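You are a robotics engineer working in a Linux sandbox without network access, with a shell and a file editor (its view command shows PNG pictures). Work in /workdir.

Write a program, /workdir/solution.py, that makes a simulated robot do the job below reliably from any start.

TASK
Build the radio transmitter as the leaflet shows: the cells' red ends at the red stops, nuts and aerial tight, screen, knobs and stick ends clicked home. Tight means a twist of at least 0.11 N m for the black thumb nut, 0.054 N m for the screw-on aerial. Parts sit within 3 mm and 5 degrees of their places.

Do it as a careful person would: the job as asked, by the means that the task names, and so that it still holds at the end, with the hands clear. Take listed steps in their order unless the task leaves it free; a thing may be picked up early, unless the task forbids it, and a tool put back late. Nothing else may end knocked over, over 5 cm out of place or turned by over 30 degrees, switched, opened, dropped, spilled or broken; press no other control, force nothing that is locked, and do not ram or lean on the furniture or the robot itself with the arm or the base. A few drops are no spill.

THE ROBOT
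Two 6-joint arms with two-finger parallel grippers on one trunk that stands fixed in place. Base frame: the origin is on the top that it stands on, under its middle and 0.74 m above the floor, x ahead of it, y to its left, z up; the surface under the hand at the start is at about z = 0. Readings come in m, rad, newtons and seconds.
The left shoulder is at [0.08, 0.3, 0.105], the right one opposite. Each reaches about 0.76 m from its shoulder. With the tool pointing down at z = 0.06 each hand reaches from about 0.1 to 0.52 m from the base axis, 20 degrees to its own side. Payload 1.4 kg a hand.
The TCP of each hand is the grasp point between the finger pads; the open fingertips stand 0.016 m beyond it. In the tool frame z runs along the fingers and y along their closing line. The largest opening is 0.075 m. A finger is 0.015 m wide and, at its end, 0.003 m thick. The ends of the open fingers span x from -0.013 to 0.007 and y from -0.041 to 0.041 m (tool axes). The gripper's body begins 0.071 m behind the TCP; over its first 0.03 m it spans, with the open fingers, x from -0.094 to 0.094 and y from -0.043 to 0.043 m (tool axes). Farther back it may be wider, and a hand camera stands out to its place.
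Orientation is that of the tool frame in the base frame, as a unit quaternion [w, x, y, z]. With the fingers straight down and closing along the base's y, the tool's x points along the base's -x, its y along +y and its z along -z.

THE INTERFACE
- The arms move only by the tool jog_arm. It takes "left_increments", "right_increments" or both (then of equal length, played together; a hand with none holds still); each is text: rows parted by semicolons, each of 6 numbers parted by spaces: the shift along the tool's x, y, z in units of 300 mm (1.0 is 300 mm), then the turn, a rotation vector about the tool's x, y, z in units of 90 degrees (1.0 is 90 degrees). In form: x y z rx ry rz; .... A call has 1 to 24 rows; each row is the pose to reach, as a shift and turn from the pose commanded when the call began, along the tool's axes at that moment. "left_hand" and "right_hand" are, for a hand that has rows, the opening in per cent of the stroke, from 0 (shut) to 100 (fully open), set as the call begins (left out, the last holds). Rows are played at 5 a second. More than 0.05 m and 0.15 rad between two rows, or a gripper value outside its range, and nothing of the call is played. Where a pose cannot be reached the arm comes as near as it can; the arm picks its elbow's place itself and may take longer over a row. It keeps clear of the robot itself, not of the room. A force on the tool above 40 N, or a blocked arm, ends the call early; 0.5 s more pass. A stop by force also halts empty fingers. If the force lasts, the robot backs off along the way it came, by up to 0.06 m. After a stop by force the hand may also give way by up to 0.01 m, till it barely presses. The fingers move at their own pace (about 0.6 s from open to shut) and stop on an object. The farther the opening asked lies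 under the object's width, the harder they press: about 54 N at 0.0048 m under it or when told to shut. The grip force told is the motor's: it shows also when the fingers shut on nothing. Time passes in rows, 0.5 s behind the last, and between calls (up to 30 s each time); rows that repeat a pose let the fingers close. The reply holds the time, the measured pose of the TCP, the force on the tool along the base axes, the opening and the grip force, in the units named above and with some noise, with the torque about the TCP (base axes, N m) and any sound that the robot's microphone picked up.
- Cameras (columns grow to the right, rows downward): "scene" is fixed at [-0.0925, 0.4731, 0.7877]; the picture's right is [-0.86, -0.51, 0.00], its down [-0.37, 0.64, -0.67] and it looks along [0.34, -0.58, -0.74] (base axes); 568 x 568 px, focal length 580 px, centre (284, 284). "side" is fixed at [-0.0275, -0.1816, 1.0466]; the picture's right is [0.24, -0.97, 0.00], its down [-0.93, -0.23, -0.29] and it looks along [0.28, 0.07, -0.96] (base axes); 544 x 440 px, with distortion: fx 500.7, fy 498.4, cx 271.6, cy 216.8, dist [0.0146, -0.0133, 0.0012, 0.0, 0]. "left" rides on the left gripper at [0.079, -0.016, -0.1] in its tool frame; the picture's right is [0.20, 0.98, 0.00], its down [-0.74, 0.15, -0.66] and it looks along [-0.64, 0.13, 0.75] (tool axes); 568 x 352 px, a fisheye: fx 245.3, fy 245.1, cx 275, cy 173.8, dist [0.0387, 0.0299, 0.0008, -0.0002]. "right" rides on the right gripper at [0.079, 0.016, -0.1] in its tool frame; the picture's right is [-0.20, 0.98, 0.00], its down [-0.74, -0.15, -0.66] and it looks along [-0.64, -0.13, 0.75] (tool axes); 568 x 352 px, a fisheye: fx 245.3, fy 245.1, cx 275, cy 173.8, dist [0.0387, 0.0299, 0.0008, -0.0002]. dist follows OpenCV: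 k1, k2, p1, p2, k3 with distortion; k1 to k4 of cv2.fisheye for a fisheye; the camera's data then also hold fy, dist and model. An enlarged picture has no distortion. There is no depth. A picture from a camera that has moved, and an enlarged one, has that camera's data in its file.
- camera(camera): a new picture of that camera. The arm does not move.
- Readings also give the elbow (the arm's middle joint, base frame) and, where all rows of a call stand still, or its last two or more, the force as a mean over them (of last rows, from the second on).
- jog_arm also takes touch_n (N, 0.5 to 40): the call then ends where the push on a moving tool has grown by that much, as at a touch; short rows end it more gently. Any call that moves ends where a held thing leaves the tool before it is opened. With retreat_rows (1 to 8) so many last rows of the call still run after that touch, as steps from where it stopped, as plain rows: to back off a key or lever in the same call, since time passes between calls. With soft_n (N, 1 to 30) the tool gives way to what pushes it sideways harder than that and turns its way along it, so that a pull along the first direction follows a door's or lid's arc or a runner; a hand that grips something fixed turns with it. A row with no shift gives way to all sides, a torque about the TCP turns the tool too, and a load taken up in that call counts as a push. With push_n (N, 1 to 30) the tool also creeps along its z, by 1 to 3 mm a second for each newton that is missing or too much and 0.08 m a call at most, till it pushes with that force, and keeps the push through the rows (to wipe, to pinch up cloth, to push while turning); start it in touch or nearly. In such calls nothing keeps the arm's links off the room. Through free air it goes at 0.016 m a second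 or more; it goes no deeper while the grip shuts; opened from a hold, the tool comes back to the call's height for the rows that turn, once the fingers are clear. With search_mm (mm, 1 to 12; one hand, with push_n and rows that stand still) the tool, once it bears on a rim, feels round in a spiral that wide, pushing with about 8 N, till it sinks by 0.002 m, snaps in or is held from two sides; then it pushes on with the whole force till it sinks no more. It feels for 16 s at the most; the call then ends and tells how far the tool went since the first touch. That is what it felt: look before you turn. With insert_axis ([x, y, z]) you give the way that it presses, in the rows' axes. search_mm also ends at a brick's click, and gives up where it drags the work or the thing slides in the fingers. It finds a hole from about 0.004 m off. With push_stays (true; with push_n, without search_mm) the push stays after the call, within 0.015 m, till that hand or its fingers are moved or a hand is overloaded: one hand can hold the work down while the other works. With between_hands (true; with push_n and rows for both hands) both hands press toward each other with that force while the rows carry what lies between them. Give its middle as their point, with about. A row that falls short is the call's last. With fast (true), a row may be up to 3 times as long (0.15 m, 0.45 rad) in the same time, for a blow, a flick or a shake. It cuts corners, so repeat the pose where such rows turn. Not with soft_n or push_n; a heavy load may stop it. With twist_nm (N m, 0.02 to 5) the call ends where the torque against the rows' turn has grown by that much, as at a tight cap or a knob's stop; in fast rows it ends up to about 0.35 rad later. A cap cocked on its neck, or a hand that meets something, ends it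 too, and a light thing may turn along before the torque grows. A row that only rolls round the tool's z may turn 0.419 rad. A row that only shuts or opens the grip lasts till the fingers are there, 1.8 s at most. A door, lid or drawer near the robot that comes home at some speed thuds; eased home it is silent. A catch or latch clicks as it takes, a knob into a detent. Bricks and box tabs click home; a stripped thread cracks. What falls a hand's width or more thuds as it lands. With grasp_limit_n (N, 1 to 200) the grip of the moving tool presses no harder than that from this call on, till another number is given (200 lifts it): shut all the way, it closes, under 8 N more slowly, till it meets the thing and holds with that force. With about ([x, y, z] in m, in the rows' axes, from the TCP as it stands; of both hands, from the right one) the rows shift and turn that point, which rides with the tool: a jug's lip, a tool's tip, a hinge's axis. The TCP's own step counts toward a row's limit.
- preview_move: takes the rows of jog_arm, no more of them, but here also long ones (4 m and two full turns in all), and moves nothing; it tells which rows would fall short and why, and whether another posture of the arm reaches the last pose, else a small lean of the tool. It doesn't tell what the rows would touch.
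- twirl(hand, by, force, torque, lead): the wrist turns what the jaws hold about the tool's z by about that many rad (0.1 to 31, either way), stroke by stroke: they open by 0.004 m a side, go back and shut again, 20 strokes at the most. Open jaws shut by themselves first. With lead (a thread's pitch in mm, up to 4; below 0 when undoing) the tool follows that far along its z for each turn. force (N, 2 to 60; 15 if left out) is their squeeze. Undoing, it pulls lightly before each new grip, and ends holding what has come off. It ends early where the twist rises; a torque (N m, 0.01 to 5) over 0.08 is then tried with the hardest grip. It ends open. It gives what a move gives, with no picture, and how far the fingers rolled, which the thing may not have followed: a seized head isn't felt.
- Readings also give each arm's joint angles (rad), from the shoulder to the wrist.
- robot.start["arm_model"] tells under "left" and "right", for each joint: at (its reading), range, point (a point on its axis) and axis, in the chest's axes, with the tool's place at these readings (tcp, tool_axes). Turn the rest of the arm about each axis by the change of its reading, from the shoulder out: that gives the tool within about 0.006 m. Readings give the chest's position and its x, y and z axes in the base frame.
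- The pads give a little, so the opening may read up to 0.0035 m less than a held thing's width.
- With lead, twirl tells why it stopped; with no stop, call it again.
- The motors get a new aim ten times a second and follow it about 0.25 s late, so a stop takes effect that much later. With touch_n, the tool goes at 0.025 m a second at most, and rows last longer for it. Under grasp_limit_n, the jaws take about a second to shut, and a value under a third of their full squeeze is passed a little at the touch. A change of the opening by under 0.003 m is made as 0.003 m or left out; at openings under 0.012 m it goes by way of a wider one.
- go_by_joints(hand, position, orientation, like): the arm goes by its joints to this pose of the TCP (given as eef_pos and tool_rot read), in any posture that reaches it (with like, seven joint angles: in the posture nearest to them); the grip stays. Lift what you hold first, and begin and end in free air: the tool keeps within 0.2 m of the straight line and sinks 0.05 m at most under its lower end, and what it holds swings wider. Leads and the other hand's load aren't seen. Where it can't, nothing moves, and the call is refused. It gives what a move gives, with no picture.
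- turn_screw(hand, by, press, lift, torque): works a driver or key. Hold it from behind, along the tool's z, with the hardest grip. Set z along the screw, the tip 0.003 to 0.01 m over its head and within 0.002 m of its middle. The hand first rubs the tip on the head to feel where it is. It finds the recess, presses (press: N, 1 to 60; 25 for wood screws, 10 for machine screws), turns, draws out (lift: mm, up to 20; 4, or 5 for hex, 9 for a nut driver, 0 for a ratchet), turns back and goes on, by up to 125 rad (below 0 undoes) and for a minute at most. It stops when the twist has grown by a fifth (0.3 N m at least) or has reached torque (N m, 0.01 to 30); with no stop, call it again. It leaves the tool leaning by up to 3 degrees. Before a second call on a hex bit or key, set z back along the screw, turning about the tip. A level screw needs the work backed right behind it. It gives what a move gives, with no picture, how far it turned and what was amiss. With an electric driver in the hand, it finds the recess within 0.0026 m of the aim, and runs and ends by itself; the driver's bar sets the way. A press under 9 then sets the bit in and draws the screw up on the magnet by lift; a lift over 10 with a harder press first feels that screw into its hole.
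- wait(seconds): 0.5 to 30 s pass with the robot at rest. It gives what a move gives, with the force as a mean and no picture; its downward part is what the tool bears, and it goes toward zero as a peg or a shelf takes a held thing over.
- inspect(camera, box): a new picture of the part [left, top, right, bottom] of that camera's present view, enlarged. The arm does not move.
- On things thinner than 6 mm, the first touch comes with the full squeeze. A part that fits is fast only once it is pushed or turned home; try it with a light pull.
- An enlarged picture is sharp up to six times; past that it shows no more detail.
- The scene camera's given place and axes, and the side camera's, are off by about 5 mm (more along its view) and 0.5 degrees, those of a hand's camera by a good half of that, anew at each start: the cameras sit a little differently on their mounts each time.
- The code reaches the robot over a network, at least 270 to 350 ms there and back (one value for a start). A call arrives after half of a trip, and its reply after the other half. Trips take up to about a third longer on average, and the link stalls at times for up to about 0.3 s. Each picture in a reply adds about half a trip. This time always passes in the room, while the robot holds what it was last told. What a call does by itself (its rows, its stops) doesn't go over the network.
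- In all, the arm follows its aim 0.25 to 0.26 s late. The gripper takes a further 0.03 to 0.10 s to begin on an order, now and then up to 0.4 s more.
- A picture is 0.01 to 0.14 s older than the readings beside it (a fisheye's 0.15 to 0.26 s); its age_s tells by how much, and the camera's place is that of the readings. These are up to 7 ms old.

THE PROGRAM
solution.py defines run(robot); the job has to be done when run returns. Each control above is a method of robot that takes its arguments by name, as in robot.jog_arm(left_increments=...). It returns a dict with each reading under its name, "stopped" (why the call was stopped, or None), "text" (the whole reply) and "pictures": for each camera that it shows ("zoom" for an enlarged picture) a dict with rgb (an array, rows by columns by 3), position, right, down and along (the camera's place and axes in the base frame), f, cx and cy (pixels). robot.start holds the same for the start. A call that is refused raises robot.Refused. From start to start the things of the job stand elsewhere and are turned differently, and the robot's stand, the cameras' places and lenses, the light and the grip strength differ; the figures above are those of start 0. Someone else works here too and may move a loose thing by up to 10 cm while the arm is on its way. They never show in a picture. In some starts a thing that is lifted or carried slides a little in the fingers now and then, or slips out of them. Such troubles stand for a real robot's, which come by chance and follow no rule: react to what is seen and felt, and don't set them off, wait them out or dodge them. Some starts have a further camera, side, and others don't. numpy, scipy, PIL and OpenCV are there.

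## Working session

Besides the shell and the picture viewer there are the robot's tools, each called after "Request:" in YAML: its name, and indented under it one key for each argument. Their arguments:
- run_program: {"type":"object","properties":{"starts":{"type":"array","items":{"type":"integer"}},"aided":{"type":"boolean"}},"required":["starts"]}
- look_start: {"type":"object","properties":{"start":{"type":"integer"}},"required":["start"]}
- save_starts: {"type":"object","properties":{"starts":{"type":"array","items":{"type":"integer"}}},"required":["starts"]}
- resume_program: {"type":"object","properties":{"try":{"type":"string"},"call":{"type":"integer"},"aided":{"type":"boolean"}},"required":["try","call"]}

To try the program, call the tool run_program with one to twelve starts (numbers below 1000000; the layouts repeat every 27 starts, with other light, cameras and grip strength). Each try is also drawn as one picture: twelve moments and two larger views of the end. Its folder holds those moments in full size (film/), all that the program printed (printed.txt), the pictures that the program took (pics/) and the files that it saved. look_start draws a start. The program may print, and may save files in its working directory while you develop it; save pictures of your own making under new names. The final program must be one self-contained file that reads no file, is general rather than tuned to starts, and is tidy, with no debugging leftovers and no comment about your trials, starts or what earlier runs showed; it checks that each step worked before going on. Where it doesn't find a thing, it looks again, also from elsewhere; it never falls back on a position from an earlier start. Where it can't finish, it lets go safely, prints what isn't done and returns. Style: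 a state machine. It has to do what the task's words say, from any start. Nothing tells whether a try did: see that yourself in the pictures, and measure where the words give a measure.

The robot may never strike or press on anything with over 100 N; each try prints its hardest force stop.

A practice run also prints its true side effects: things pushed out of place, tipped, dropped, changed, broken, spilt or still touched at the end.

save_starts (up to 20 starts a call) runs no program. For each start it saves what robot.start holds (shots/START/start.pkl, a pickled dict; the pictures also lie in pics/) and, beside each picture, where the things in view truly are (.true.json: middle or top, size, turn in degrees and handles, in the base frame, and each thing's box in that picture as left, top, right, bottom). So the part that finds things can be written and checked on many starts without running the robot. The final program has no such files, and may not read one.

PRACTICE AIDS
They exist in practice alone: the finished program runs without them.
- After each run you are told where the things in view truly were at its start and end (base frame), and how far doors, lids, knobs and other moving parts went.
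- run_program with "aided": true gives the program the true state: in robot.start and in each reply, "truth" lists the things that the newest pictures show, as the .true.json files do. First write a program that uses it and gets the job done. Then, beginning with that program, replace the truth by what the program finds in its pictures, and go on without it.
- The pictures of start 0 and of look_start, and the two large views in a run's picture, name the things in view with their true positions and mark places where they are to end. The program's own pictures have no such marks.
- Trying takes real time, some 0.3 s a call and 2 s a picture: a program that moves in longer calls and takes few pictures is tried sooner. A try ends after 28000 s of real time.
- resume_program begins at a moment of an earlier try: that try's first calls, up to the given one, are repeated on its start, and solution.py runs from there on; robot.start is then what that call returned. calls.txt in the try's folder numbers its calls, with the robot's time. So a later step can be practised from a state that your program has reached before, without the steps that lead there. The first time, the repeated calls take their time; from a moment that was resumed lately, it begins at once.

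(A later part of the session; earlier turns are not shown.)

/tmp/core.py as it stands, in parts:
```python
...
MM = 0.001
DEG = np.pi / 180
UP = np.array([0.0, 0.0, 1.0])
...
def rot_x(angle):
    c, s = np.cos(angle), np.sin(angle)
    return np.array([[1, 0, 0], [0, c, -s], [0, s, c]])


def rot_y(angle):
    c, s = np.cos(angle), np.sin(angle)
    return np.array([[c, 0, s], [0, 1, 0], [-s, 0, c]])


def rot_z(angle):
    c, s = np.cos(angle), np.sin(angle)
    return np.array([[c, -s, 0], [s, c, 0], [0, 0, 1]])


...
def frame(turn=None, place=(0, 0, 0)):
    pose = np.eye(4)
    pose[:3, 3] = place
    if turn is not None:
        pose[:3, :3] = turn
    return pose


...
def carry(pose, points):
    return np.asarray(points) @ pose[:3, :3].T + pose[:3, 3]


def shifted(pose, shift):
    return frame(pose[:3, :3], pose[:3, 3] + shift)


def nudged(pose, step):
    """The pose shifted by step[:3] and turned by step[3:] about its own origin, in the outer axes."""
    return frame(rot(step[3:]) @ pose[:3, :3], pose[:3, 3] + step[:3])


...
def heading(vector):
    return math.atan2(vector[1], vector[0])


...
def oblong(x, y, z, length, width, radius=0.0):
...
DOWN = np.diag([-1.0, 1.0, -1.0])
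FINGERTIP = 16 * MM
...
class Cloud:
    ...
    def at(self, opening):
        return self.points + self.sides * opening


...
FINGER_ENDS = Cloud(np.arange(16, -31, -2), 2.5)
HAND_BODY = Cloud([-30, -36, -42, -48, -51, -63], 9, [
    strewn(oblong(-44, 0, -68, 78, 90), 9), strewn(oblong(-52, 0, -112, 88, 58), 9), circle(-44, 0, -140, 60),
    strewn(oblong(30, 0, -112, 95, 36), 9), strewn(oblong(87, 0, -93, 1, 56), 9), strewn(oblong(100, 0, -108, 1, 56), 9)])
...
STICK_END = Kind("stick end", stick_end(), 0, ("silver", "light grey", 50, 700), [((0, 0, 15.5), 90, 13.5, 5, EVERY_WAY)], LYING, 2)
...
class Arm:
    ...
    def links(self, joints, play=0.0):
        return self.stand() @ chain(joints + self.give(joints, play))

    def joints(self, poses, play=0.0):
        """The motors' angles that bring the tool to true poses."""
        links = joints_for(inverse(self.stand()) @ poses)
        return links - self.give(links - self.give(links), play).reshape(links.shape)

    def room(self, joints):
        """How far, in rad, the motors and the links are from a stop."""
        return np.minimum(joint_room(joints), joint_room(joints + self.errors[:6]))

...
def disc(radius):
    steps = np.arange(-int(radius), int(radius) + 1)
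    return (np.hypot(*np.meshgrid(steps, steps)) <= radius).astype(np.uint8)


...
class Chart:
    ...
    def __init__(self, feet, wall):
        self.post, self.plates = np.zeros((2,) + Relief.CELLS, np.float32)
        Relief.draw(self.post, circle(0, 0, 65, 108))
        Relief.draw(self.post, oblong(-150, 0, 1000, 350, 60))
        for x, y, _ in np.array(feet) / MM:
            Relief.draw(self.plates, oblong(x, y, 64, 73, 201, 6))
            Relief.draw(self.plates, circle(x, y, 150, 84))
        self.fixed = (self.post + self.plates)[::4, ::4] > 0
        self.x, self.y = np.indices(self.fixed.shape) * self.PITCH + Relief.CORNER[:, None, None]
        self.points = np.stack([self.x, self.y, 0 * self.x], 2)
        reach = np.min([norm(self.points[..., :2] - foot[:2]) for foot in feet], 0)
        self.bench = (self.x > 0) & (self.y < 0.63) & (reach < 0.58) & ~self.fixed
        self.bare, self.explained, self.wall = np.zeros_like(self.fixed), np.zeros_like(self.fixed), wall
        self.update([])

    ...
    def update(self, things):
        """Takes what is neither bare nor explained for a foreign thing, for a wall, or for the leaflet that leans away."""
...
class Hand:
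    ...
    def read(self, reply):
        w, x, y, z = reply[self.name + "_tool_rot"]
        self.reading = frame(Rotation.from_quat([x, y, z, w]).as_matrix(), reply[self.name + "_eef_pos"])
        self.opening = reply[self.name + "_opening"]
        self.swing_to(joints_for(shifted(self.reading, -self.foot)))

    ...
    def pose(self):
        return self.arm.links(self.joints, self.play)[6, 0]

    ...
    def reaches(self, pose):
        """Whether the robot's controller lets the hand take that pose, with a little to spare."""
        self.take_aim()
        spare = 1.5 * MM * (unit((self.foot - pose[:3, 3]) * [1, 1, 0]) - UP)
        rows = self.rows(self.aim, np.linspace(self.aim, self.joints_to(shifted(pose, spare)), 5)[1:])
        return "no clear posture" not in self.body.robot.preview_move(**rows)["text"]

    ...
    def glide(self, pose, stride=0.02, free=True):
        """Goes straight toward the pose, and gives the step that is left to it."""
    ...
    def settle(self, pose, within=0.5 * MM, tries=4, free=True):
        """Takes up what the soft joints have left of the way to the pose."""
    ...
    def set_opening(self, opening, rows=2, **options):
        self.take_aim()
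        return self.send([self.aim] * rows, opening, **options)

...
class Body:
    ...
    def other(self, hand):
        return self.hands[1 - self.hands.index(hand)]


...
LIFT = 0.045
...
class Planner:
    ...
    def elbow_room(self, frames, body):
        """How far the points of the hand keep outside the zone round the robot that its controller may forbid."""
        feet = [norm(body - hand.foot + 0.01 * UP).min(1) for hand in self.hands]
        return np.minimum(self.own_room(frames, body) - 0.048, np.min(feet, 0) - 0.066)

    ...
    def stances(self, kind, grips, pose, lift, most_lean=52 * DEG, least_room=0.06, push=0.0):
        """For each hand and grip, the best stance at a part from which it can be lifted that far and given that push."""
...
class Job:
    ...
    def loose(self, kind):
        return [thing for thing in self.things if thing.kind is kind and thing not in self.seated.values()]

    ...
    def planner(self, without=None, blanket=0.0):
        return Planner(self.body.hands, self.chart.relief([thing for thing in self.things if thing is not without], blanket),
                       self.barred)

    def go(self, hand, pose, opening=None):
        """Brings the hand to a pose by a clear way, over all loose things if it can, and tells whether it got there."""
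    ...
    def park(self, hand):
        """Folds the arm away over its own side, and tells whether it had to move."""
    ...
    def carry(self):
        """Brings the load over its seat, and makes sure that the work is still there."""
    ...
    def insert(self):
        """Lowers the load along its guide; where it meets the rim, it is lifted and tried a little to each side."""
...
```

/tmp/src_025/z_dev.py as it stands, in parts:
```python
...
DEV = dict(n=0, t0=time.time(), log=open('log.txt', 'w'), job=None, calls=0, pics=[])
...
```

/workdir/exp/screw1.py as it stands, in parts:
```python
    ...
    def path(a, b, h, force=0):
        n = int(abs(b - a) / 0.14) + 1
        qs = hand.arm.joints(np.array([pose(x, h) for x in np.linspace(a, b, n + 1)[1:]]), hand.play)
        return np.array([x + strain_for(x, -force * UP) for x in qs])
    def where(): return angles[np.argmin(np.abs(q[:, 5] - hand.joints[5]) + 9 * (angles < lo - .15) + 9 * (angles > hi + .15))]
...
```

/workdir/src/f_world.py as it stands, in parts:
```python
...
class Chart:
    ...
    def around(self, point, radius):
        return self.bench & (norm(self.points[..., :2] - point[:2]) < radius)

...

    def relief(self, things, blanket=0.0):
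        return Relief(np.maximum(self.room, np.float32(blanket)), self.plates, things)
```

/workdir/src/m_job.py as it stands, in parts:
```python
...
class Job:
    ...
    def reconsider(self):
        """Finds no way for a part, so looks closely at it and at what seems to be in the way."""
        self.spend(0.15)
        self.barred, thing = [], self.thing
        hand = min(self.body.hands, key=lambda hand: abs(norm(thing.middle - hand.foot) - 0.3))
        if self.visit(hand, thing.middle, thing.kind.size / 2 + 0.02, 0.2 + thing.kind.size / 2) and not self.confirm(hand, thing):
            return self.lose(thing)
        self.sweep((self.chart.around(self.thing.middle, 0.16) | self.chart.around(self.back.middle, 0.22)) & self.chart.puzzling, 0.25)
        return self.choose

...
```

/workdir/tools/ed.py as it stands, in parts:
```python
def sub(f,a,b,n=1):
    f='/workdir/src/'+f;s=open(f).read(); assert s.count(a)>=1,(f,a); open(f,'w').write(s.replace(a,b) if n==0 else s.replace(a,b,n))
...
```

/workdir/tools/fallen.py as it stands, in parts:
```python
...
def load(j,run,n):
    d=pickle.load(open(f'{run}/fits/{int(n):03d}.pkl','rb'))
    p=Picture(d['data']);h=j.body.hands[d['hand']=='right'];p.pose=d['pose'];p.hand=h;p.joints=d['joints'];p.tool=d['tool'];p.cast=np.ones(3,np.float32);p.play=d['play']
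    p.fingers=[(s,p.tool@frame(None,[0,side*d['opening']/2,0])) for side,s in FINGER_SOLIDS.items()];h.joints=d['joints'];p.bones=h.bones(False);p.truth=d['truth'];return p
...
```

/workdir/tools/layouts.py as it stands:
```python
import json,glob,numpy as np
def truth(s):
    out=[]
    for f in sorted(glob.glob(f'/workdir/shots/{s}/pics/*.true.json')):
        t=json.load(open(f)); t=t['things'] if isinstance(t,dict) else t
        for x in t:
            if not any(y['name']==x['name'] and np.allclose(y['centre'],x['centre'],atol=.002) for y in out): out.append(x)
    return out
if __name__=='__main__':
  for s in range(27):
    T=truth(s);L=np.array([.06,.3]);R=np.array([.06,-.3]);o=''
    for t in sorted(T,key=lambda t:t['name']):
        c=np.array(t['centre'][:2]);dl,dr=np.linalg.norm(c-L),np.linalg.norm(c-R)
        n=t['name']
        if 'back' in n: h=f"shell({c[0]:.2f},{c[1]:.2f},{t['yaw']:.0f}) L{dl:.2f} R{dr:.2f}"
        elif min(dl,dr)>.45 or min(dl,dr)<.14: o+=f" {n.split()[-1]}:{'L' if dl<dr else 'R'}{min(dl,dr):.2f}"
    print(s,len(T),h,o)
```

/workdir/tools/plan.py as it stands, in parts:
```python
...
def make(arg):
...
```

View /workdir/view/m.jpg

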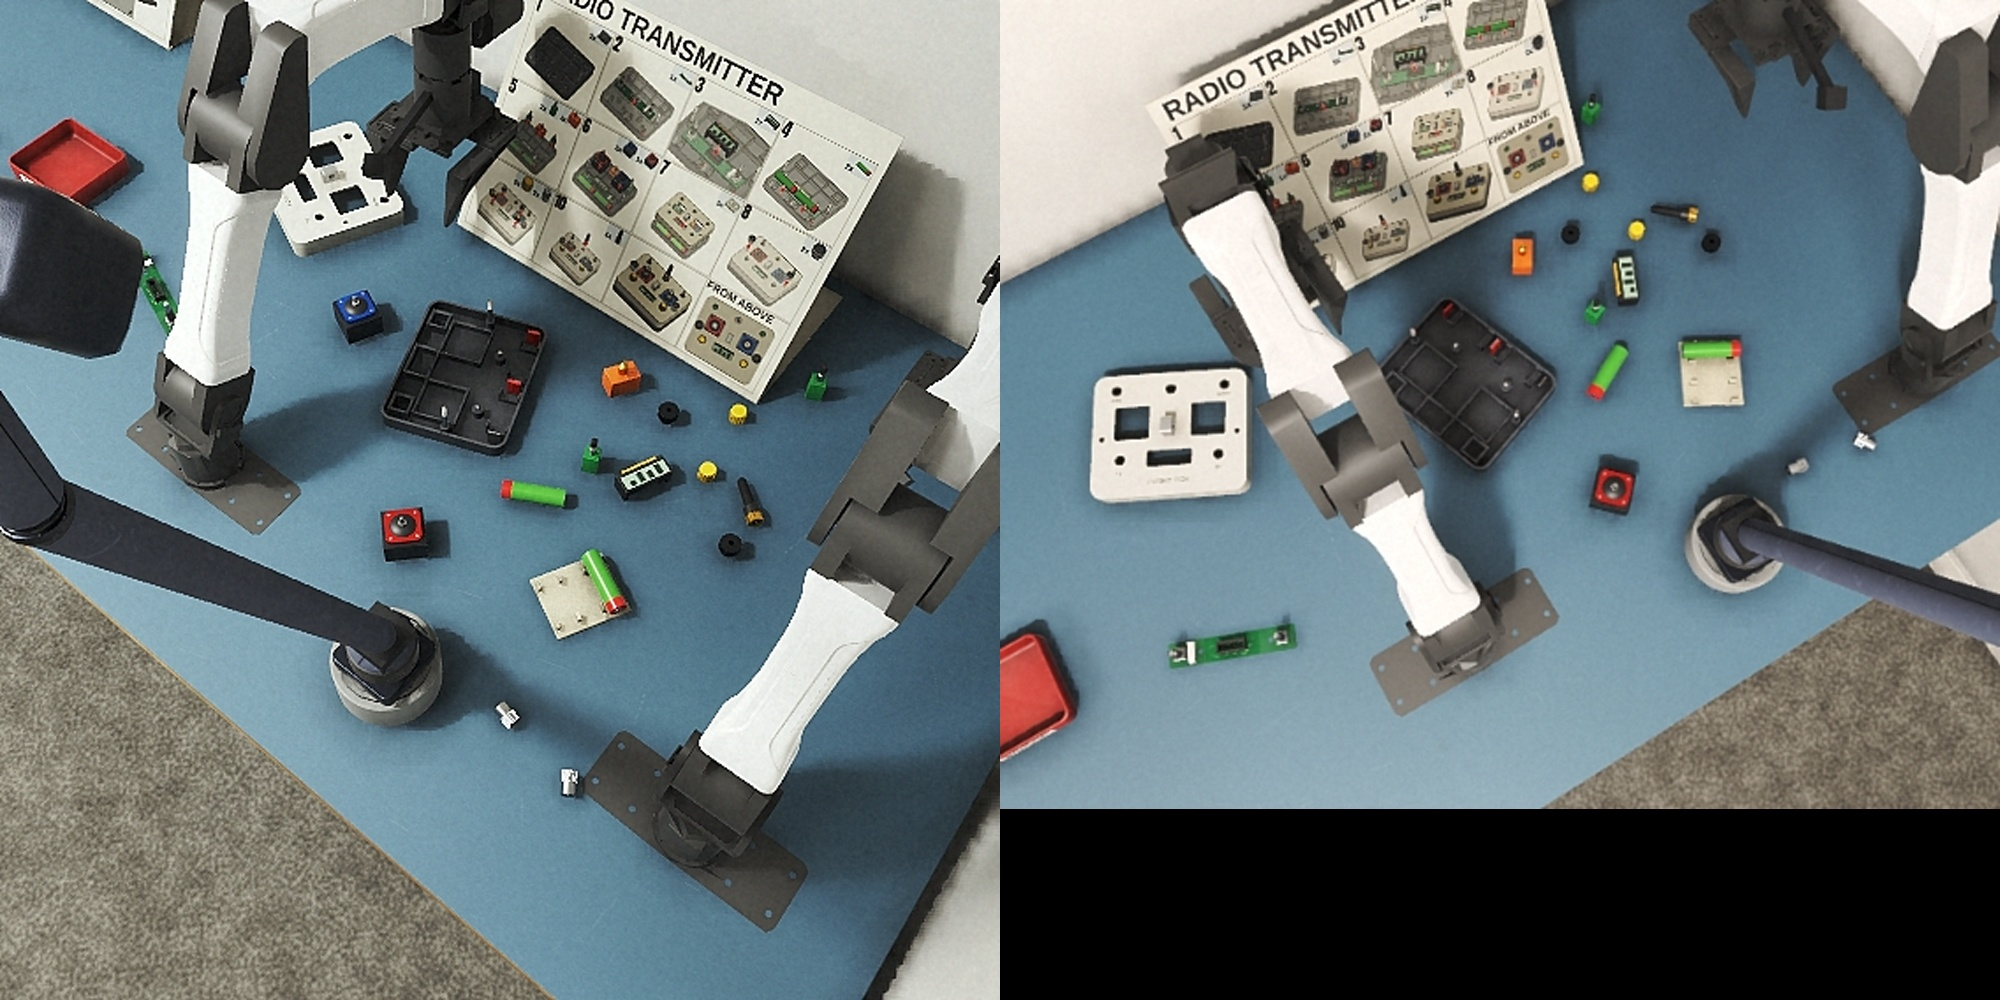

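```bash
cd /workdir && export OMP_NUM_THREADS=1 OPENBLAS_NUM_THREADS=1 && python tools/plan.py runs/025_start211/ck/0853.pkl runs/025_start189/ck/0827.pkl -v | cut -c1-400; cat > /tmp/pl.py <<'E'
import sys;sys.path.insert(0,'/workdir/tools')
from plan import *
def over(run,n,move,rotv=(0,0,0)):
    d=pickle.load(open(f'{run}/fits/{n:03d}.pkl','rb'))
    t=nudged(d['tool'],np.r_[np.array(move)*MM,np.array(rotv)*DEG])
    P=carry(t,np.vstack([HAND_BODY.at(d['opening']),FINGER_ENDS.at(d['opening'])]))*1e3-[60,-300,0]
    for m in (0,5,10):
        s=(abs(P[:,0])<36.5+m)&(abs(P[:,1])<100.5+m)
        print(run,m,s.sum(),P[s][np.argsort(P[s,2])[:4]].round().tolist() if s.any() else '')
    print('tcp',t[:3,3]*1e3-[60,-300,0])
over('runs/025_start211',163,[-1.79+.27-1.97,-10.12-2.81+1,-53.68-13.33-.16])
over('runs/025_start189',153,[1.02-13.32,-2.02-1.61,-44.77+34.25],(2.8,2.7,-4.6))
over('runs/025_start189',154,[-.04-8.49,.81-1.11,-47.65+36.81],(3.1,1.2,-4.1))
over('runs/025_start189',153,[1.02,-2.02,-44.77+34.25])
E
python /tmp/pl.py; sed -n 942,960p runs/025_start189/log.txt | cut -c1-200
```

```text
025_start211 | hops 4 slow 1.1 | stick end@[ 0.01 -0.2 ] r0r(2.5,1.7) r40(0.3,0.3) l0(0.0,0.0) | aerial@[ 0.36 -0.17] r-90(0.2,0.2) l45(0.4,0.5) l0(0.0,0.0)
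025_start189 | hops 3 slow 0.8 | stick end@[ 0.16 -0.53] r70(0.1,0.1) l40(0.3,0.3) l0(0.0,0.1) | aerial@[ 0.39 -0.36] r45(0.5,0.5) r0(0.0,0.1)
runs/025_start211 0 2 [[36.0, 88.0, 118.0], [35.0, 88.0, 118.0]]
runs/025_start211 5 9 [[-41.0, 105.0, 87.0], [39.0, 104.0, 115.0], [38.0, 104.0, 115.0], [38.0, 96.0, 116.0]]
runs/025_start211 10 119 [[-46.0, 90.0, 18.0], [-46.0, 90.0, 20.0], [-46.0, 90.0, 22.0], [-46.0, 91.0, 24.0]]
tcp [-49.33 109.05  21.58]
runs/025_start189 0 2 [[2.0, -97.0, 68.0], [2.0, -98.0, 69.0]]
runs/025_start189 5 4 [[2.0, -97.0, 68.0], [-4.0, -103.0, 68.0], [2.0, -98.0, 69.0], [-4.0, -103.0, 69.0]]
runs/025_start189 10 6 [[2.0, -97.0, 68.0], [-4.0, -103.0, 68.0], [-10.0, -108.0, 68.0], [2.0, -98.0, 69.0]]
tcp [  80.07 -225.3    66.45]
runs/025_start189 0 2 [[9.0, -96.0, 69.0], [10.0, -96.0, 70.0]]
runs/025_start189 5 4 [[3.0, -101.0, 69.0], [9.0, -96.0, 69.0], [4.0, -101.0, 70.0], [10.0, -96.0, 70.0]]
runs/025_start189 10 6 [[-3.0, -106.0, 69.0], [3.0, -101.0, 69.0], [9.0, -96.0, 69.0], [-2.0, -107.0, 70.0]]
tcp [  84.96 -225.22   68.69]
runs/025_start189 0 0 
runs/025_start189 5 2 [[5.0, -103.0, 58.0], [6.0, -103.0, 59.0]]
runs/025_start189 10 4 [[5.0, -103.0, 58.0], [-0.0, -108.0, 58.0], [6.0, -103.0, 59.0], [0.0, -109.0, 59.0]]
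tcp [  93.39 -223.69   66.45]
 844 1546.7    take_aim right sag [-0.03 -0.05 -0.    0.07  0.06 -0.05]
 846 1549.3    jog_arm right {} F [-3.5, 2.9, 16.6] T 0.05 op 0.028 0.2  
 846 1549.3    glide [  8.49   1.11 -50.81] left [  9.87   1.72 -50.68  -2.89  -1.3    4.7 ]
 846 1549.3    take_aim right sag [-0.03 -0.05 -0.    0.07  0.06 -0.05]
 848 1551.6    glide [ 9.91  0.91 10.96] left [ 1.09 -0.31  1.49 -0.17  0.13  0.43]
 848 1551.6 == choose stick end pat 0.85 real 2329 cpu 74 mem 349
 848 1551.6 plan stick end [ 0.17 -0.54  0.01] 2 0.9s [('right', 70, '', 14, 28, 0.13, array([ 0.17, -0.54,  0.01])), ('right', 70, '', 14, 28, 0.15, array([ 0.35, -0.08,  0.01]))]
 848 1551.6 == approach stick end pat 0.82 real 2330 cpu 75 mem 349
 852 1556.7    travel right 3 q [-1.23 -0.22  2.19  0.77 -0.17 -0.41] left [-0.82  0.6  -1.66  0.12 -0.07 -0.11]
 853 1556.7  pic 155 locate stick end True 0.621 249 moved [-0.72  0.23 -4.39  2.18  1.07 -0.96] z 6.0 tilt 91.59
 853 1556.7 merit 0.718
 853 1556.7 == grasp stick end pat 0.82 real 2336 cpu 76 mem 349
 854 1559.4    glide [ -1.13   1.46 -49.01] left [-1.12 -0.01  0.18 -0.22  0.07  0.08]
 855 1561.1    glide [ -1.12  -0.01 -13.82] left [ 0.57 -0.6  -3.45 -0.29 -0.01  0.08]
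 856 1562.2    glide [ 0.57 -0.6  -3.45] left [ 0.11 -1.11 -3.31  0.14 -0.09  0.11]
 857 1563.2    glide [ 0.11 -1.11 -3.31] left [ 0.71 -0.78 -3.26 -0.1  -0.07  0.01]
 858 1565.1    jog_arm right {'right_hand': 0.0} F [-0.4, 1.4, 6.3] T -0.03 op 0.013 53.6  
 859 1566.7    glide [ 0.  0. 25.] left [-0.55 -0.35  1.8  -0.28  0.15 -0.07]
 860 1566.7  pic 156 load stick end True 0.465 off [ 1.3  -0.62 -4.85  0.11 -1.39  0.76] SLID
```

```bash
cd /workdir && export OMP_NUM_THREADS=1 OPENBLAS_NUM_THREADS=1 && cat > /tmp/pl2.py <<'E'
import sys;sys.path.insert(0,'/workdir/tools')
from plan import *
print([ (t['name'],t['centre'],t['yaw']) for t in truth(22) if 'stick' in t['name']])
j=make('runs/025_start211/ck/0853.pkl');t=j.loose(STICK_END)[0];j.thing=t;p0=t.pose.copy();print(t.middle*1e3,np.degrees(heading(p0[:3,2])))
for dx in (-3,0,3,6):
  for dy in (-3,0,3):
    t.pose=shifted(p0,np.array([dx,dy,0])*MM);P=j.planner(t)
    h=P.stances(t.kind,t.kind.rough_grips,t.rested,LIFT)
    print(dx,dy,len(h),sorted([round(float(s.cost),2) for s in h.values()])[:8])
E
python /tmp/pl2.py; grep -c ORACLE runs/025_start211/log.txt
```

```text
[('red stick gimbal', [0.116, 0.081, 0.025], -134.0), ('blue stick gimbal', [0.291, 0.302, 0.025], 65.0), ('silver stick end', [0.036, -0.112, 0.007], 81.0), ('silver stick end', [0.022, -0.194, 0.007], -149.0)]
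[  11.   -195.18    7.42] 35.235203837630316
-3 -3 1 [3.24]
-3 0 4 [2.53, 2.99, 3.05, 3.95]
-3 3 9 [1.83, 2.09, 2.28, 2.33, 2.52, 2.54, 2.55, 2.85]
0 -3 2 [2.56, 3.19]
0 0 2 [2.55, 2.99]
0 3 3 [2.54, 2.69, 2.8]
3 -3 2 [2.58, 3.73]
3 0 2 [2.56, 3.53]
3 3 2 [2.55, 3.34]
6 -3 2 [2.55, 3.65]
6 0 3 [2.45, 3.47, 4.94]
6 3 4 [2.28, 2.97, 3.28, 4.7]
56
```

```bash
cd /workdir && export OMP_NUM_THREADS=1 OPENBLAS_NUM_THREADS=1 && cat > /tmp/pl2.py <<'E'
import sys;sys.path.insert(0,'/workdir/tools')
from plan import *
j=make('runs/025_start211/ck/0853.pkl');t=j.loose(STICK_END)[0];j.thing=t;p0=t.pose.copy();pl=j.chart.plates
for dx,dy in ((11,1),(11,4),(16,5),(8,0),(-6,-6),(0,-8)):
  out=[]
  for e in (0,3,6,9,None):
    j.chart.plates=cv2.erode(pl,disc(e)) if e is not None else np.where(pl<.1,np.minimum(pl,.002),pl).astype(np.float32)
    t.pose=shifted(p0,np.array([dx,dy,0])*MM);P=j.planner(t)
    h=P.stances(t.kind,t.kind.rough_grips,t.rested,LIFT)
    out.append((len(h),sorted([round(float(s.cost),1) for s in h.values()])[:3]))
  print(dx,dy,out)
E
python /tmp/pl2.py
```

```text
11 1 [(0, []), (1, [4.9]), (4, [2.1, 2.6, 3.3]), (12, [1.5, 1.6, 1.8]), (34, [0.6, 1.1, 1.4])]
11 4 [(0, []), (2, [3.1, 4.7]), (11, [1.7, 1.8, 1.9]), (23, [1.4, 1.6, 1.6]), (36, [0.6, 1.1, 1.4])]
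16 5 [(0, []), (0, []), (5, [1.9, 1.9, 2.1]), (22, [1.4, 1.6, 1.6]), (40, [0.6, 1.1, 1.4])]
8 0 [(1, [5.2]), (4, [2.3, 2.7, 3.4]), (9, [2.3, 2.3, 2.5]), (15, [1.6, 1.8, 1.8]), (39, [0.6, 1.2, 1.4])]
-6 -6 [(2, [3.1, 4.1]), (6, [2.4, 2.6, 2.7]), (9, [1.8, 2.0, 2.1]), (12, [1.7, 1.8, 2.0]), (45, [0.8, 1.0, 1.0])]
0 -8 [(2, [2.6, 3.5]), (2, [2.6, 3.5]), (3, [2.6, 3.2, 3.5]), (13, [1.9, 1.9, 2.1]), (43, [0.9, 1.2, 1.2])]
```

```bash
cd /workdir && cat > /tmp/z_probe.py <<'E'


def _probe(self):
    hand = self.body.hands[1]
    self.park(self.body.other(hand))
    hand.set_opening(0.004, 3)
    for px, py in ((30, 94), (0, 94), (-30, 94), (28, 75), (0, 75), (30, -94), (0, -94), (-28, -94), (28, -70), (30, 110), (0, 110)):
        tip = hand.foot * [1, 1, 0] + np.array([px, py, 8]) * MM
        P = self.planner(); opts = []
        for yaw in range(0, 360, 15):
            for lean in (0, 15, -15, 30, -30):
                for tilt in (0, 15, -15):
                    t = frame(rot_z(yaw * DEG) @ DOWN @ rot_x(tilt * DEG) @ rot_y(lean * DEG), tip) @ frame(None, [0, 0, -FINGERTIP])
                    q = hand.arm.joints(np.array([t, shifted(t, 0.09 * UP)]))
                    if hand.arm.room(q).min() < 0.06: continue
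                    fr = hand.arm.links(q[0]); body = carry(t, HAND_BODY.at(0.004))
                    er = P.elbow_room(fr, body[None, ::3])[0]
                    opts.append((-er + 0.0002 * abs(lean), yaw, lean, tilt, t))
        done = False
        for c, yaw, lean, tilt, t in sorted(opts, key=lambda o: o[0])[:5]:
            if hand.reaches(shifted(t, 0.04 * UP)) and self.go(hand, shifted(t, 0.09 * UP)):
                hand.settle(shifted(t, 0.075 * UP), 1 * MM, 2)
                for h in np.arange(0.066, -0.001, -0.006):
                    left = hand.glide(shifted(t, h * UP), stride=0.003, free=False)
                    if left[2] < -4.5 * MM or hand.aim is None: break
                print((px, py), yaw, lean, tilt, 'tip', ((carry(hand.pose, [0, 0, FINGERTIP]) - hand.foot * [1, 1, 0]) * 1e3).round(), 'F', self.body.reply['right_force'], self.body.reply['stopped'], 'out of reach' in self.body.reply['text'])
                hand.glide(shifted(t, 0.09 * UP)); done = True
                break
        if not done: print((px, py), 'no way')
    return None
def _sv(self):
    self.chart.bare[:] = self.chart.y > -0.55; self.chart.wall = -0.55; self.chart.update(self.things)
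    return _probe(self)
DEV['survey'] = _sv
E
bash tools/build.sh src/z_dev.py /tmp/z_probe.py; python - <<'E'
import sys;sys.path.insert(0,'/workdir/tools')
from layouts import truth
print([(t['name'][:9],t['centre'][:2]) for t in truth(2)])
E
grep -h "sweep" runs/025_start*/log.txt | awk '{print $NF}' | sort | uniq -c | head -20; for d in runs/025_start*; do echo $d $(grep sweep $d/log.txt | tail -1 | awk '{print $NF}'); done
```

```text
2743 solution.py
[('transmitt', [0.24, -0.08]), ('transmitt', [0.352, 0.165]), ('main boar', [0.3, 0.326]), ('radio mod', [0.603, -0.301]), ('red stick', [0.128, 0.187]), ('toggle un', [0.417, -0.477]), ('green rou', [0.065, -0.148]), ('blue stic', [0.178, 0.106]), ('toggle un', [0.472, -0.147]), ('green rou', [0.317, -0.23]), ('display s', [0.384, -0.233]), ('black thu', [0.261, -0.294]), ('silver st', [0.304, -0.404]), ('yellow kn', [0.446, -0.098]), ('black thu', [0.374, -0.331]), ('silver st', [0.259, -0.481])]
      5 -0.422
      3 -0.434
      7 -0.47
      3 -0.482
      3 -0.526
      2 -0.63
      3 -0.634
      2 -0.726
      6 -0.729
      2 -0.818
runs/025_start189 -0.634
runs/025_start190 -0.526
runs/025_start206 -0.818
runs/025_start207 -0.63
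runs/025_start208 -0.434
runs/025_start209 -0.729
runs/025_start210 -0.422
runs/025_start211 -0.482
runs/025_start212 -0.729
runs/025_start213 -0.422
runs/025_start214 -0.726
runs/025_start215 -0.47
```

```bash
cd /workdir && python - <<'E'
s=open('/tmp/z_probe.py').read()
s=s[:s.index('def _sv')]+"DEV['choose'] = _probe\n"
open('/tmp/z_probe.py','w').write(s)
import sys;sys.path.insert(0,'/workdir/tools')
from layouts import truth
import numpy as np
for n in (17,20,23,25): print(n,sorted(round(float(np.hypot(t['centre'][0]-.06,t['centre'][1]+.3)),2) for t in truth(n))[:4])
E
bash tools/build.sh src/z_dev.py /tmp/z_probe.py
```

```text
17 [0.08, 0.13, 0.19, 0.24]
20 [0.1, 0.2, 0.21, 0.24]
23 [0.08, 0.13, 0.22, 0.22]
25 [0.13, 0.21, 0.26, 0.26]
2740 solution.py
```

Request:
run_program:
  starts: [25]
  aided: true

```text
start 25: the program ran to its end; ended at 332 s after 185 calls; force stops 0; side effects: none; picture: runs/026_start25/film.png
truly, at the start (base frame, m): transmitter back shell middle [0.257, -0.135, 0.026], turned 107.0 degrees; transmitter face shell middle [0.429, 0.068, 0.019], turned -90.0 degrees; main board middle [0.455, 0.228, 0.019], turned -24.0 degrees; radio module middle [0.421, -0.136, 0.023], turned -78.0 degrees; red stick gimbal middle [0.257, 0.048, 0.025], turned -166.0 degrees; toggle unit middle [0.353, -0.462, 0.026], turned -23.0 degrees; green round cell middle [0.185, -0.32, 0.013], turned -88.0 degrees; blue stick gimbal middle [0.283, 0.213, 0.025], turned 113.0 degrees; toggle unit middle [0.122, -0.568, 0.026], turned 44.0 degrees; green round cell middle [0.27, -0.295, 0.011], turned 40.0 degrees; display screen middle [0.41, -0.264, 0.01], turned -92.0 degrees; black thumb nut middle [0.403, -0.349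, 0.009], turned 58.0 degrees; silver stick end middle [0.325, -0.581, 0.007], turned -135.0 degrees; yellow knob middle [0.467, -0.215, 0.008], turned -7.0 degrees; black thumb nut middle [0.294, -0.412, 0.009], turned -178.0 degrees; silver stick end middle [0.317, -0.625, 0.007], turned 55.0 degrees
truly, at the end (base frame, m): transmitter back shell middle [0.257, -0.135, 0.026], turned 107.0 degrees; transmitter face shell middle [0.429, 0.068, 0.019], turned -90.0 degrees; main board middle [0.455, 0.228, 0.019], turned -24.0 degrees; radio module middle [0.421, -0.136, 0.023], turned -78.0 degrees; red stick gimbal middle [0.257, 0.048, 0.025], turned -166.0 degrees; toggle unit middle [0.353, -0.462, 0.026], turned -23.0 degrees; green round cell middle [0.185, -0.32, 0.013], turned -88.0 degrees; blue stick gimbal middle [0.283, 0.213, 0.025], turned 113.0 degrees; toggle unit middle [0.122, -0.568, 0.026], turned 44.0 degrees; green round cell middle [0.27, -0.295, 0.011], turned 40.0 degrees; display screen middle [0.41, -0.264, 0.01], turned -92.0 degrees; black thumb nut middle [0.403, -0.349, 0.009], turned 58.0 degrees; silver stick end middle [0.325, -0.581, 0.007], turned -135.0 degrees; yellow knob middle [0.467, -0.215, 0.008], turned -7.0 degrees; black thumb nut middle [0.294, -0.412, 0.009], turned -178.0 degrees; silver stick end middle [0.317, -0.625, 0.007], turned 55.0 degrees
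(30, 94) no way
(0, 94) no way
(-30, 94) 180 0 0 tip [-30.  93.  55.] F [-1.6, -1.2, 7.0] None False
(28, 75) no way
(0, 75) no way
(30, -94) no way
(0, -94) no way
(-28, -94) 195 0 0 tip [-28. -95.  54.] F [-1.5, 0.2, 13.1] None False
(28, -70) no way
(30, 110) 150 15 0 tip [ 31. 110.  32.] F [0.4, 0.2, 0.6] None True
(0, 110) 30 0 0 tip [ -1. 109.  54.] F [0.4, 1.4, 14.5] None False
```

```bash
cd /workdir && export OMP_NUM_THREADS=1 OPENBLAS_NUM_THREADS=1 && PYTHONPATH=tools python - <<'E'
from ed import *
sub('f_world.py','oblong(x, y, 64, 73, 201, 6)','oblong(x, y, 57, 73, 201, 6)')
E
cat src/[a-y]_*.py > /tmp/core.py; python /tmp/pl2.py; python tools/plan.py runs/025_start189/ck/0827.pkl -v | cut -c1-300; grep -n "ORACLE" runs/025_start211/log.txt | awk '{print $2}' | uniq -c
```

```text
11 1 [(0, []), (2, [3.7, 4.9]), (4, [2.1, 2.6, 3.3]), (12, [1.5, 1.6, 1.7]), (34, [0.6, 1.1, 1.4])]
11 4 [(0, []), (2, [3.1, 4.7]), (11, [1.7, 1.8, 1.9]), (27, [1.2, 1.4, 1.5]), (36, [0.6, 1.1, 1.4])]
16 5 [(0, []), (0, []), (5, [1.9, 1.9, 2.1]), (24, [1.4, 1.4, 1.5]), (40, [0.6, 1.1, 1.4])]
8 0 [(2, [3.8, 5.2]), (4, [2.3, 2.6, 3.4]), (9, [2.3, 2.3, 2.5]), (15, [1.6, 1.8, 1.8]), (39, [0.6, 1.2, 1.4])]
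-6 -6 [(3, [3.1, 3.9, 4.1]), (6, [2.1, 2.4, 2.7]), (11, [1.8, 2.0, 2.1]), (12, [1.7, 1.8, 2.0]), (45, [0.8, 1.0, 1.0])]
0 -8 [(2, [2.6, 3.5]), (2, [2.6, 3.5]), (5, [2.6, 3.2, 3.5]), (13, [1.9, 1.9, 2.1]), (43, [0.9, 1.2, 1.2])]
025_start189 | hops 3 slow 0.9 | stick end@[ 0.16 -0.53] r70(0.1,0.1) l40(0.3,0.3) l0(0.0,0.1) | aerial@[ 0.39 -0.36] r45(0.5,0.5) r0(0.0,0.1)
      1 854
      1 855
      1 856
      1 857
      1 858
      1 859
      1 860
      1 861
      1 862
      1 863
      1 864
      1 865
      1 866
      1 867
      1 868
      1 869
      1 870
      1 871
      1 872
      1 873
      1 874
      1 875
      1 876
      1 877
      1 878
      1 879
      1 880
      1 881
      1 882
      1 883
      1 884
      1 885
      1 886
      1 887
      1 888
      1 889
      1 890
      1 892
      1 893
      1 894
      1 896
      1 897
      1 898
      1 899
      1 900
      1 901
      1 902
      1 903
      1 904
      1 905
      1 906
      1 907
      1 908
      1 909
      1 910
      1 911
```

```bash
cd /workdir && export OMP_NUM_THREADS=1 OPENBLAS_NUM_THREADS=1 && PYTHONPATH=tools python - <<'E'
from ed import *
sub('m_job.py','''        self.barred, thing = [], self.thing
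''','''        self.barred, thing = [], self.thing
        self.chart.pare(thing.middle)
''')
sub('f_world.py','''    def relief(self, things''','''    def pare(self, point):
        """Lets the fingers brush a little closer along an arm's foot plate, for a part that lies against it."""
        near = np.kron(self.around(point, 0.06), np.ones((4, 4), bool))
        self.plates = np.where(near, cv2.erode(self.plates, disc(3)), self.plates)

    def relief(self, things''')
E
grep -n "def around" -A2 src/f_world.py; cat src/e_arm.py | sed -n 1,120p
```

```text
105:    def around(self, point, radius):
106-        return self.bench & (norm(self.points[..., :2] - point[:2]) < radius)
107-


# ---------------------------------------------------------------- the arms and how far their readings are off

SHOULDER, UPPER_ARM, FOREARM, WRIST, TOOL = 0.02, 0.264, (-0.06, 0, 0.245), 0.074, (0.044, 0, 0.1664)
LINKS = ((2, (0, 0, 0)), (1, (SHOULDER, 0, 0)), (1, (0, 0, UPPER_ARM)), (1, FOREARM), (0, (0, 0, WRIST)), (2, (0, 0, 0)))
LIMITS = np.array([[-2.58, 2.58], [-1.536, 2.059], [0.035, 3.054], [-1.536, 1.536], [-1.536, 1.536], [-2.059, 2.059]])
MASSES = ((1, 1.47, (0, 0, 0.13)), (2, 1.0, (-0.05, 0, 0.12)), (3, 0.47, (0, 0, 0.05)), (4, 0.4, (0, 0, 0.02)),
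          (5, 0.7, (0.01, 0, 0.07)))
STIFFNESS = np.array([80, 80, 80, 9, 9, 9])
TRAIL = np.array([0.16, 0.36, 0.23, 0.17, 0.21, 0.25]) * DEG
PLAY, WRIST_MOTOR = 0.1 * DEG, 0.058


def chain(joints):
    """The frames of the six links and of the tool, seen from the arm's foot, for rows of joint angles."""
    joints = np.atleast_2d(joints)
    frames = np.tile(np.eye(4), (7, len(joints), 1, 1))
    for number, (axis, offset) in enumerate(LINKS):
        first, second, step = (axis + 1) % 3, (axis + 2) % 3, frames[number]
        step[:, first, first] = step[:, second, second] = np.cos(joints[:, number])
        step[:, second, first] = np.sin(joints[:, number])
        step[:, first, second] = -step[:, second, first]
        step[:, :3, 3] = offset
        if number:
            frames[number] = frames[number - 1] @ step
    frames[6] = frames[5] @ frame(None, TOOL)
    return frames


def joint_axes(frames):
    return np.array([frames[number, :, :3, axis] for number, (axis, _) in enumerate(LINKS)])


def weight_torques(frames):
    torques = np.zeros(frames.shape[1:2] + (6,))
    axes = joint_axes(frames)
    for link, mass, centre in MASSES:
        lever = frames[link, :, :3, :3] @ centre + frames[link, :, :3, 3] - frames[:link + 1, :, :3, 3]
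        moment = lever[..., 0] * axes[:link + 1, :, 1] - lever[..., 1] * axes[:link + 1, :, 0]
        torques[:, :link + 1] += 9.81 * mass * moment.T
    return torques


def joints_for(poses):
    """The joint angles for tool poses seen from the arm's foot; the arm is stretched where one is too far."""
    x, y, z = np.moveaxis(poses[..., :3, 3] - poses[..., :3, :3] @ TOOL, -1, 0)
    swing = np.arctan2(y, x)
    cos, sin = np.cos(swing)[..., None], np.sin(swing)[..., None]
    ahead, aside = cos * poses[..., 0, :3] + sin * poses[..., 1, :3], cos * poses[..., 1, :3] - sin * poses[..., 0, :3]
    pitch = np.arctan2(ahead[..., 2], poses[..., 2, 2]) % (2 * np.pi)
    out, up = np.hypot(x, y) - SHOULDER - WRIST * np.sin(pitch), z - WRIST * np.cos(pitch)
    forearm = math.hypot(FOREARM[0], FOREARM[2])
    bend = np.arccos(np.clip((out ** 2 + up ** 2 - UPPER_ARM ** 2 - forearm ** 2) / (2 * UPPER_ARM * forearm), -1, 1))
    shoulder = np.arctan2(out, up) - np.arctan2(forearm * np.sin(bend), UPPER_ARM + forearm * np.cos(bend))
    elbow = bend + math.atan2(-FOREARM[0], FOREARM[2])
    return np.stack([swing, shoulder, elbow, pitch - shoulder - elbow, -np.arcsin(np.clip(aside[..., 2], -1, 1)),
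                     np.arctan2(aside[..., 0], aside[..., 1])], -1)


def joint_room(joints):
    """How far, in rad, the arm is from a joint's stop or from being stretched."""
    return np.minimum(np.minimum(joints - LIMITS[:, 0], LIMITS[:, 1] - joints).min(-1), (joints[..., 2] - 0.45) / 2)


def lead_for(swing):
    """How far a motor's aim has to lie past its goal to make up for the friction, after so long a swing."""
    lead = 0
    for _ in range(8):
        lead = TRAIL * np.tanh(0.8 * (swing + lead) / TRAIL)
    return lead


def strain_for(joints, force):
    """How far the motors' aims have to lie past the joints for the tool to press with a force, and with no torque."""
    frames = chain(joints)
    torques = np.cross(joint_axes(frames), frames[6, :, :3, 3] - frames[:6, :, :3, 3]) @ force
    return (torques.T / STIFFNESS).reshape(np.shape(joints))


def in_rows(corners, shift, turn):
    """Joint angles along straight lines through the corners, with no more than that shift and turn of the tool between two."""
    path = []
    for start, end in zip(corners, corners[1:]):
        shares = np.linspace(0, 1, 100)
        poses = chain(start + np.outer(shares, end - start))[6]
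        turns = np.linalg.norm(np.diff(poses[:, :3, :3], axis=0), axis=(1, 2)) / 2 ** 0.5
        rows = np.r_[0, np.cumsum(np.maximum(norm(np.diff(poses[:, :3, 3], axis=0)) / shift, turns / turn) + 1e-9)]
        count = int(rows[-1]) + 1
        path += list(start + np.outer(np.interp(np.arange(1, count + 1) * rows[-1] / count, rows, shares), end - start))
    return path


class Arm:
    """Turns the motors' readings into true poses and back.

    The errors are the joints' offsets, their sag under weight, the shift and tilt of the arm's foot,
    and the shift and turn of the camera about the fingertips.
    """

    USUAL = np.r_[np.zeros(6), np.array([0, 0.06, -0.08, 0.55, 0.85, 0.1]) * DEG, 0, 0, -3 * MM, 0, -0.9 * DEG, np.zeros(6)]
    SPREAD = np.r_[np.array([0.6, 0.8, 1.5, 2.5, 2.0, 2.0, 0.01, 0.06, 0.15, 0.3, 0.4, 0.15]) * DEG,
                   np.array([10, 3, 2]) * MM, [0.4 * DEG] * 2, [0.25 * MM] * 3, [0.3 * DEG] * 3]

    def __init__(self, foot, mount):
        self.foot, self.mount, self.errors = np.array(foot), mount, self.USUAL.copy()

    def stand(self):
        return frame(rot([*self.errors[15:17], 0]), self.foot + self.errors[12:15])

    def camera(self):
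        """The camera's pose in the tool frame."""
        tips = frame(None, [0, 0, FINGERTIP])
        return nudged(tips, self.errors[17:]) @ inverse(tips) @ self.mount

    def give(self, joints, play=0.0):
        """How far the links stand from where the motors are."""
        give = self.errors[:6] + self.errors[6:12] * weight_torques(chain(joints))
        give[:, 0] += play
        return give
```

```bash
cd /workdir && export OMP_NUM_THREADS=1 OPENBLAS_NUM_THREADS=1 && sed -n 120,210p src/e_arm.py; python - <<'E'
import pickle,glob,numpy as np
np.set_printoptions(precision=1,suppress=True,linewidth=200)
for r in sorted(glob.glob('runs/025_start*'))+['runs/026_start25']:
    c=sorted(glob.glob(r+'/ck/*.pkl'))[0];ck=pickle.load(open(c,'rb'))
    d=pickle.load(open(sorted(glob.glob(r+'/fits/*.pkl'))[10],'rb'))
    tr=None
    for f in sorted(glob.glob(r+'/fits/*.pkl'))[:25]:
        for t in pickle.load(open(f,'rb'))['truth'] or []:
            if 'back' in t['name']: tr=t
    b=[t for t in ck['things'] if t[0]=='back shell'][0][1]
    key=[k for k in tr if 'middle' in k or 'centre' in k][0]
    print(r[5:],'feet',ck['arms'][0][1][12:15]*1e3,ck['arms'][1][1][12:15]*1e3,'back est-true',(b[:2,3]-tr[key][:2])*1e3)
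E
```

```text
        return give

    def links(self, joints, play=0.0):
        return self.stand() @ chain(joints + self.give(joints, play))

    def joints(self, poses, play=0.0):
        """The motors' angles that bring the tool to true poses."""
        links = joints_for(inverse(self.stand()) @ poses)
        return links - self.give(links - self.give(links), play).reshape(links.shape)

    def room(self, joints):
        """How far, in rad, the motors and the links are from a stop."""
        return np.minimum(joint_room(joints), joint_room(joints + self.errors[:6]))

    def rates(self, joints, frames, points):
        """How points that the camera carries along shift and turn with each error."""
        count, tool = len(points), frames[6]
        tips = tool[:, :3, 3] + FINGERTIP * tool[:, :3, 2]
        outer, own = np.tile(np.eye(3)[:, None], (1, count, 1)), tool[:, :3, :3].transpose(2, 0, 1)

        def turning(axes, pivots):
            return np.concatenate([np.cross(axes, points - pivots), axes], 2)

        def shifting(axes):
            return np.concatenate([axes, 0 * axes], 2)

        by_joints = turning(joint_axes(frames), frames[:6, :, :3, 3])
        return np.concatenate([by_joints, by_joints * weight_torques(chain(joints)).T[..., None], shifting(outer),
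                               turning(outer[:2], self.foot), shifting(own), turning(own, tips)]).transpose(1, 2, 0)


class Calibration:
    """Finds the arms' errors from sightings of things that stand upright on the table."""

    def __init__(self, arms):
        self.arms, self.sightings, self.spots = arms, {arm: [] for arm in arms}, []
        self.doubt = np.diag(np.tile(Arm.SPREAD, len(arms)) ** 2)

    def new_spot(self, pose):
        self.spots.append([pose[0, 3], pose[1, 3], heading(pose[:3, 0])])
        return len(self.spots) - 1

    def pose_of(self, spot):
        x, y, yaw = self.spots[spot]
        return frame(rot_z(yaw), [x, y, 0])

    def add(self, arm, joints, play, spot, seen, doubt):
        """Notes a thing's pose and its covariance, both in the camera's frame."""
        self.sightings[arm].append((joints, play, spot, seen, doubt))

    def errors_of(self, arm):
        first = len(Arm.SPREAD) * self.arms.index(arm)
        return np.arange(first, first + len(Arm.SPREAD))

    def doubt_at(self, arm, joints, point):
        """The covariance of a pose at that point, as the arm's camera would report it."""
        rates = arm.rates(joints, arm.links(joints), point[None])[0]
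        return rates @ self.doubt[np.ix_(*[self.errors_of(arm)] * 2)] @ rates.T

    def solve(self, rounds=2):
        shared = len(Arm.SPREAD) * len(self.arms)
        for _ in range(rounds):
            prior = np.r_[np.tile(Arm.SPREAD, len(self.arms)) ** -2, np.ones(3 * len(self.spots))]
            normal, pull = np.diag(prior), np.zeros(len(prior))
            for arm in self.arms:
                own = self.errors_of(arm)
                pull[own] = (Arm.USUAL - arm.errors) * prior[own]
                for spot, rates, weight, miss in self.misses(arm):
                    columns = np.r_[own, shared + 3 * spot + np.arange(3)]
                    rates = np.c_[rates, -np.eye(6)[:, [0, 1, 5]]]
                    weighted = rates.T @ weight / (1 + miss @ weight @ miss / 25)
                    normal[np.ix_(columns, columns)] += weighted @ rates
                    pull[columns] += weighted @ miss
            doubt = np.linalg.inv(normal)
            step, self.doubt = doubt @ pull, doubt[:shared, :shared]
            for arm in self.arms:
                arm.errors = arm.errors + step[self.errors_of(arm)]
            self.spots = list(np.reshape(self.spots, (-1, 3)) + step[shared:].reshape(-1, 3))

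    def misses(self, arm):
        if not self.sightings[arm]:
            return []
        joints, play, spots, seen, doubts = map(np.array, zip(*self.sightings[arm]))
        frames = arm.links(joints, play)
        cameras = frames[6] @ arm.camera()
        poses, standing = cameras @ seen, np.array(self.spots)[spots]
        turns = Rotation.from_rotvec(standing[:, 2:] * UP) * Rotation.from_matrix(poses[:, :3, :3]).inv()
        misses = np.c_[standing * [1, 1, 0] - poses[:, :3, 3], turns.as_rotvec()]
        axes = np.array([both_axes(camera) for camera in cameras])
        weights = np.linalg.inv(axes @ doubts @ axes.transpose(0, 2, 1))
        return zip(spots, arm.rates(joints, frames, poses[:, :3, 3]), weights, misses)
025_start189 feet [-13.9   0.3  -0.7] [13.9 -0.3 -7.1] back est-true [-3.7 -4.9]
025_start190 feet [-3.8 -0.7 -0.6] [ 3.8  0.7 -0.8] back est-true [ 2.5 -2.4]
025_start206 feet [-1.2  0.  -2.1] [ 1.2 -0.  -1.4] back est-true [-1.3  1.7]
025_start207 feet [ 3.  -2.3 -1.7] [-3.   2.3 -0.5] back est-true [-1.9 -4.9]
025_start208 feet [-5.6  0.3 -3.4] [ 5.6 -0.3 -3.2] back est-true [-1.8 -4.5]
025_start209 feet [-5.1  0.2  0.7] [ 5.1 -0.2 -3.8] back est-true [-2.3 -3.3]
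025_start210 feet [1.3 2.  0. ] [-1.3 -2.  -1.6] back est-true [ 0.1 -0.4]
025_start211 feet [ 6.   0.2 -0.9] [-6.  -0.2 -0.1] back est-true [-6.3 -2.6]
025_start212 feet [-3.8 -0.4 -1.7] [ 3.8  0.4 -2.4] back est-true [ 1.8 -0.9]
025_start213 feet [-7.3  0.8  2.4] [ 7.3 -0.8 -1.4] back est-true [3.9 0.7]
025_start214 feet [-5.1  0.1 -2.7] [ 5.1 -0.1 -4.2] back est-true [-7.  -1.3]
025_start215 feet [14.8  0.3 -5.2] [-14.8  -0.3  -0.3] back est-true [-7.4  0.9]
026_start25 feet [-4.9  0.3 -3.7] [ 4.9 -0.3 -2.9] back est-true [-7.5 -0.9]
```

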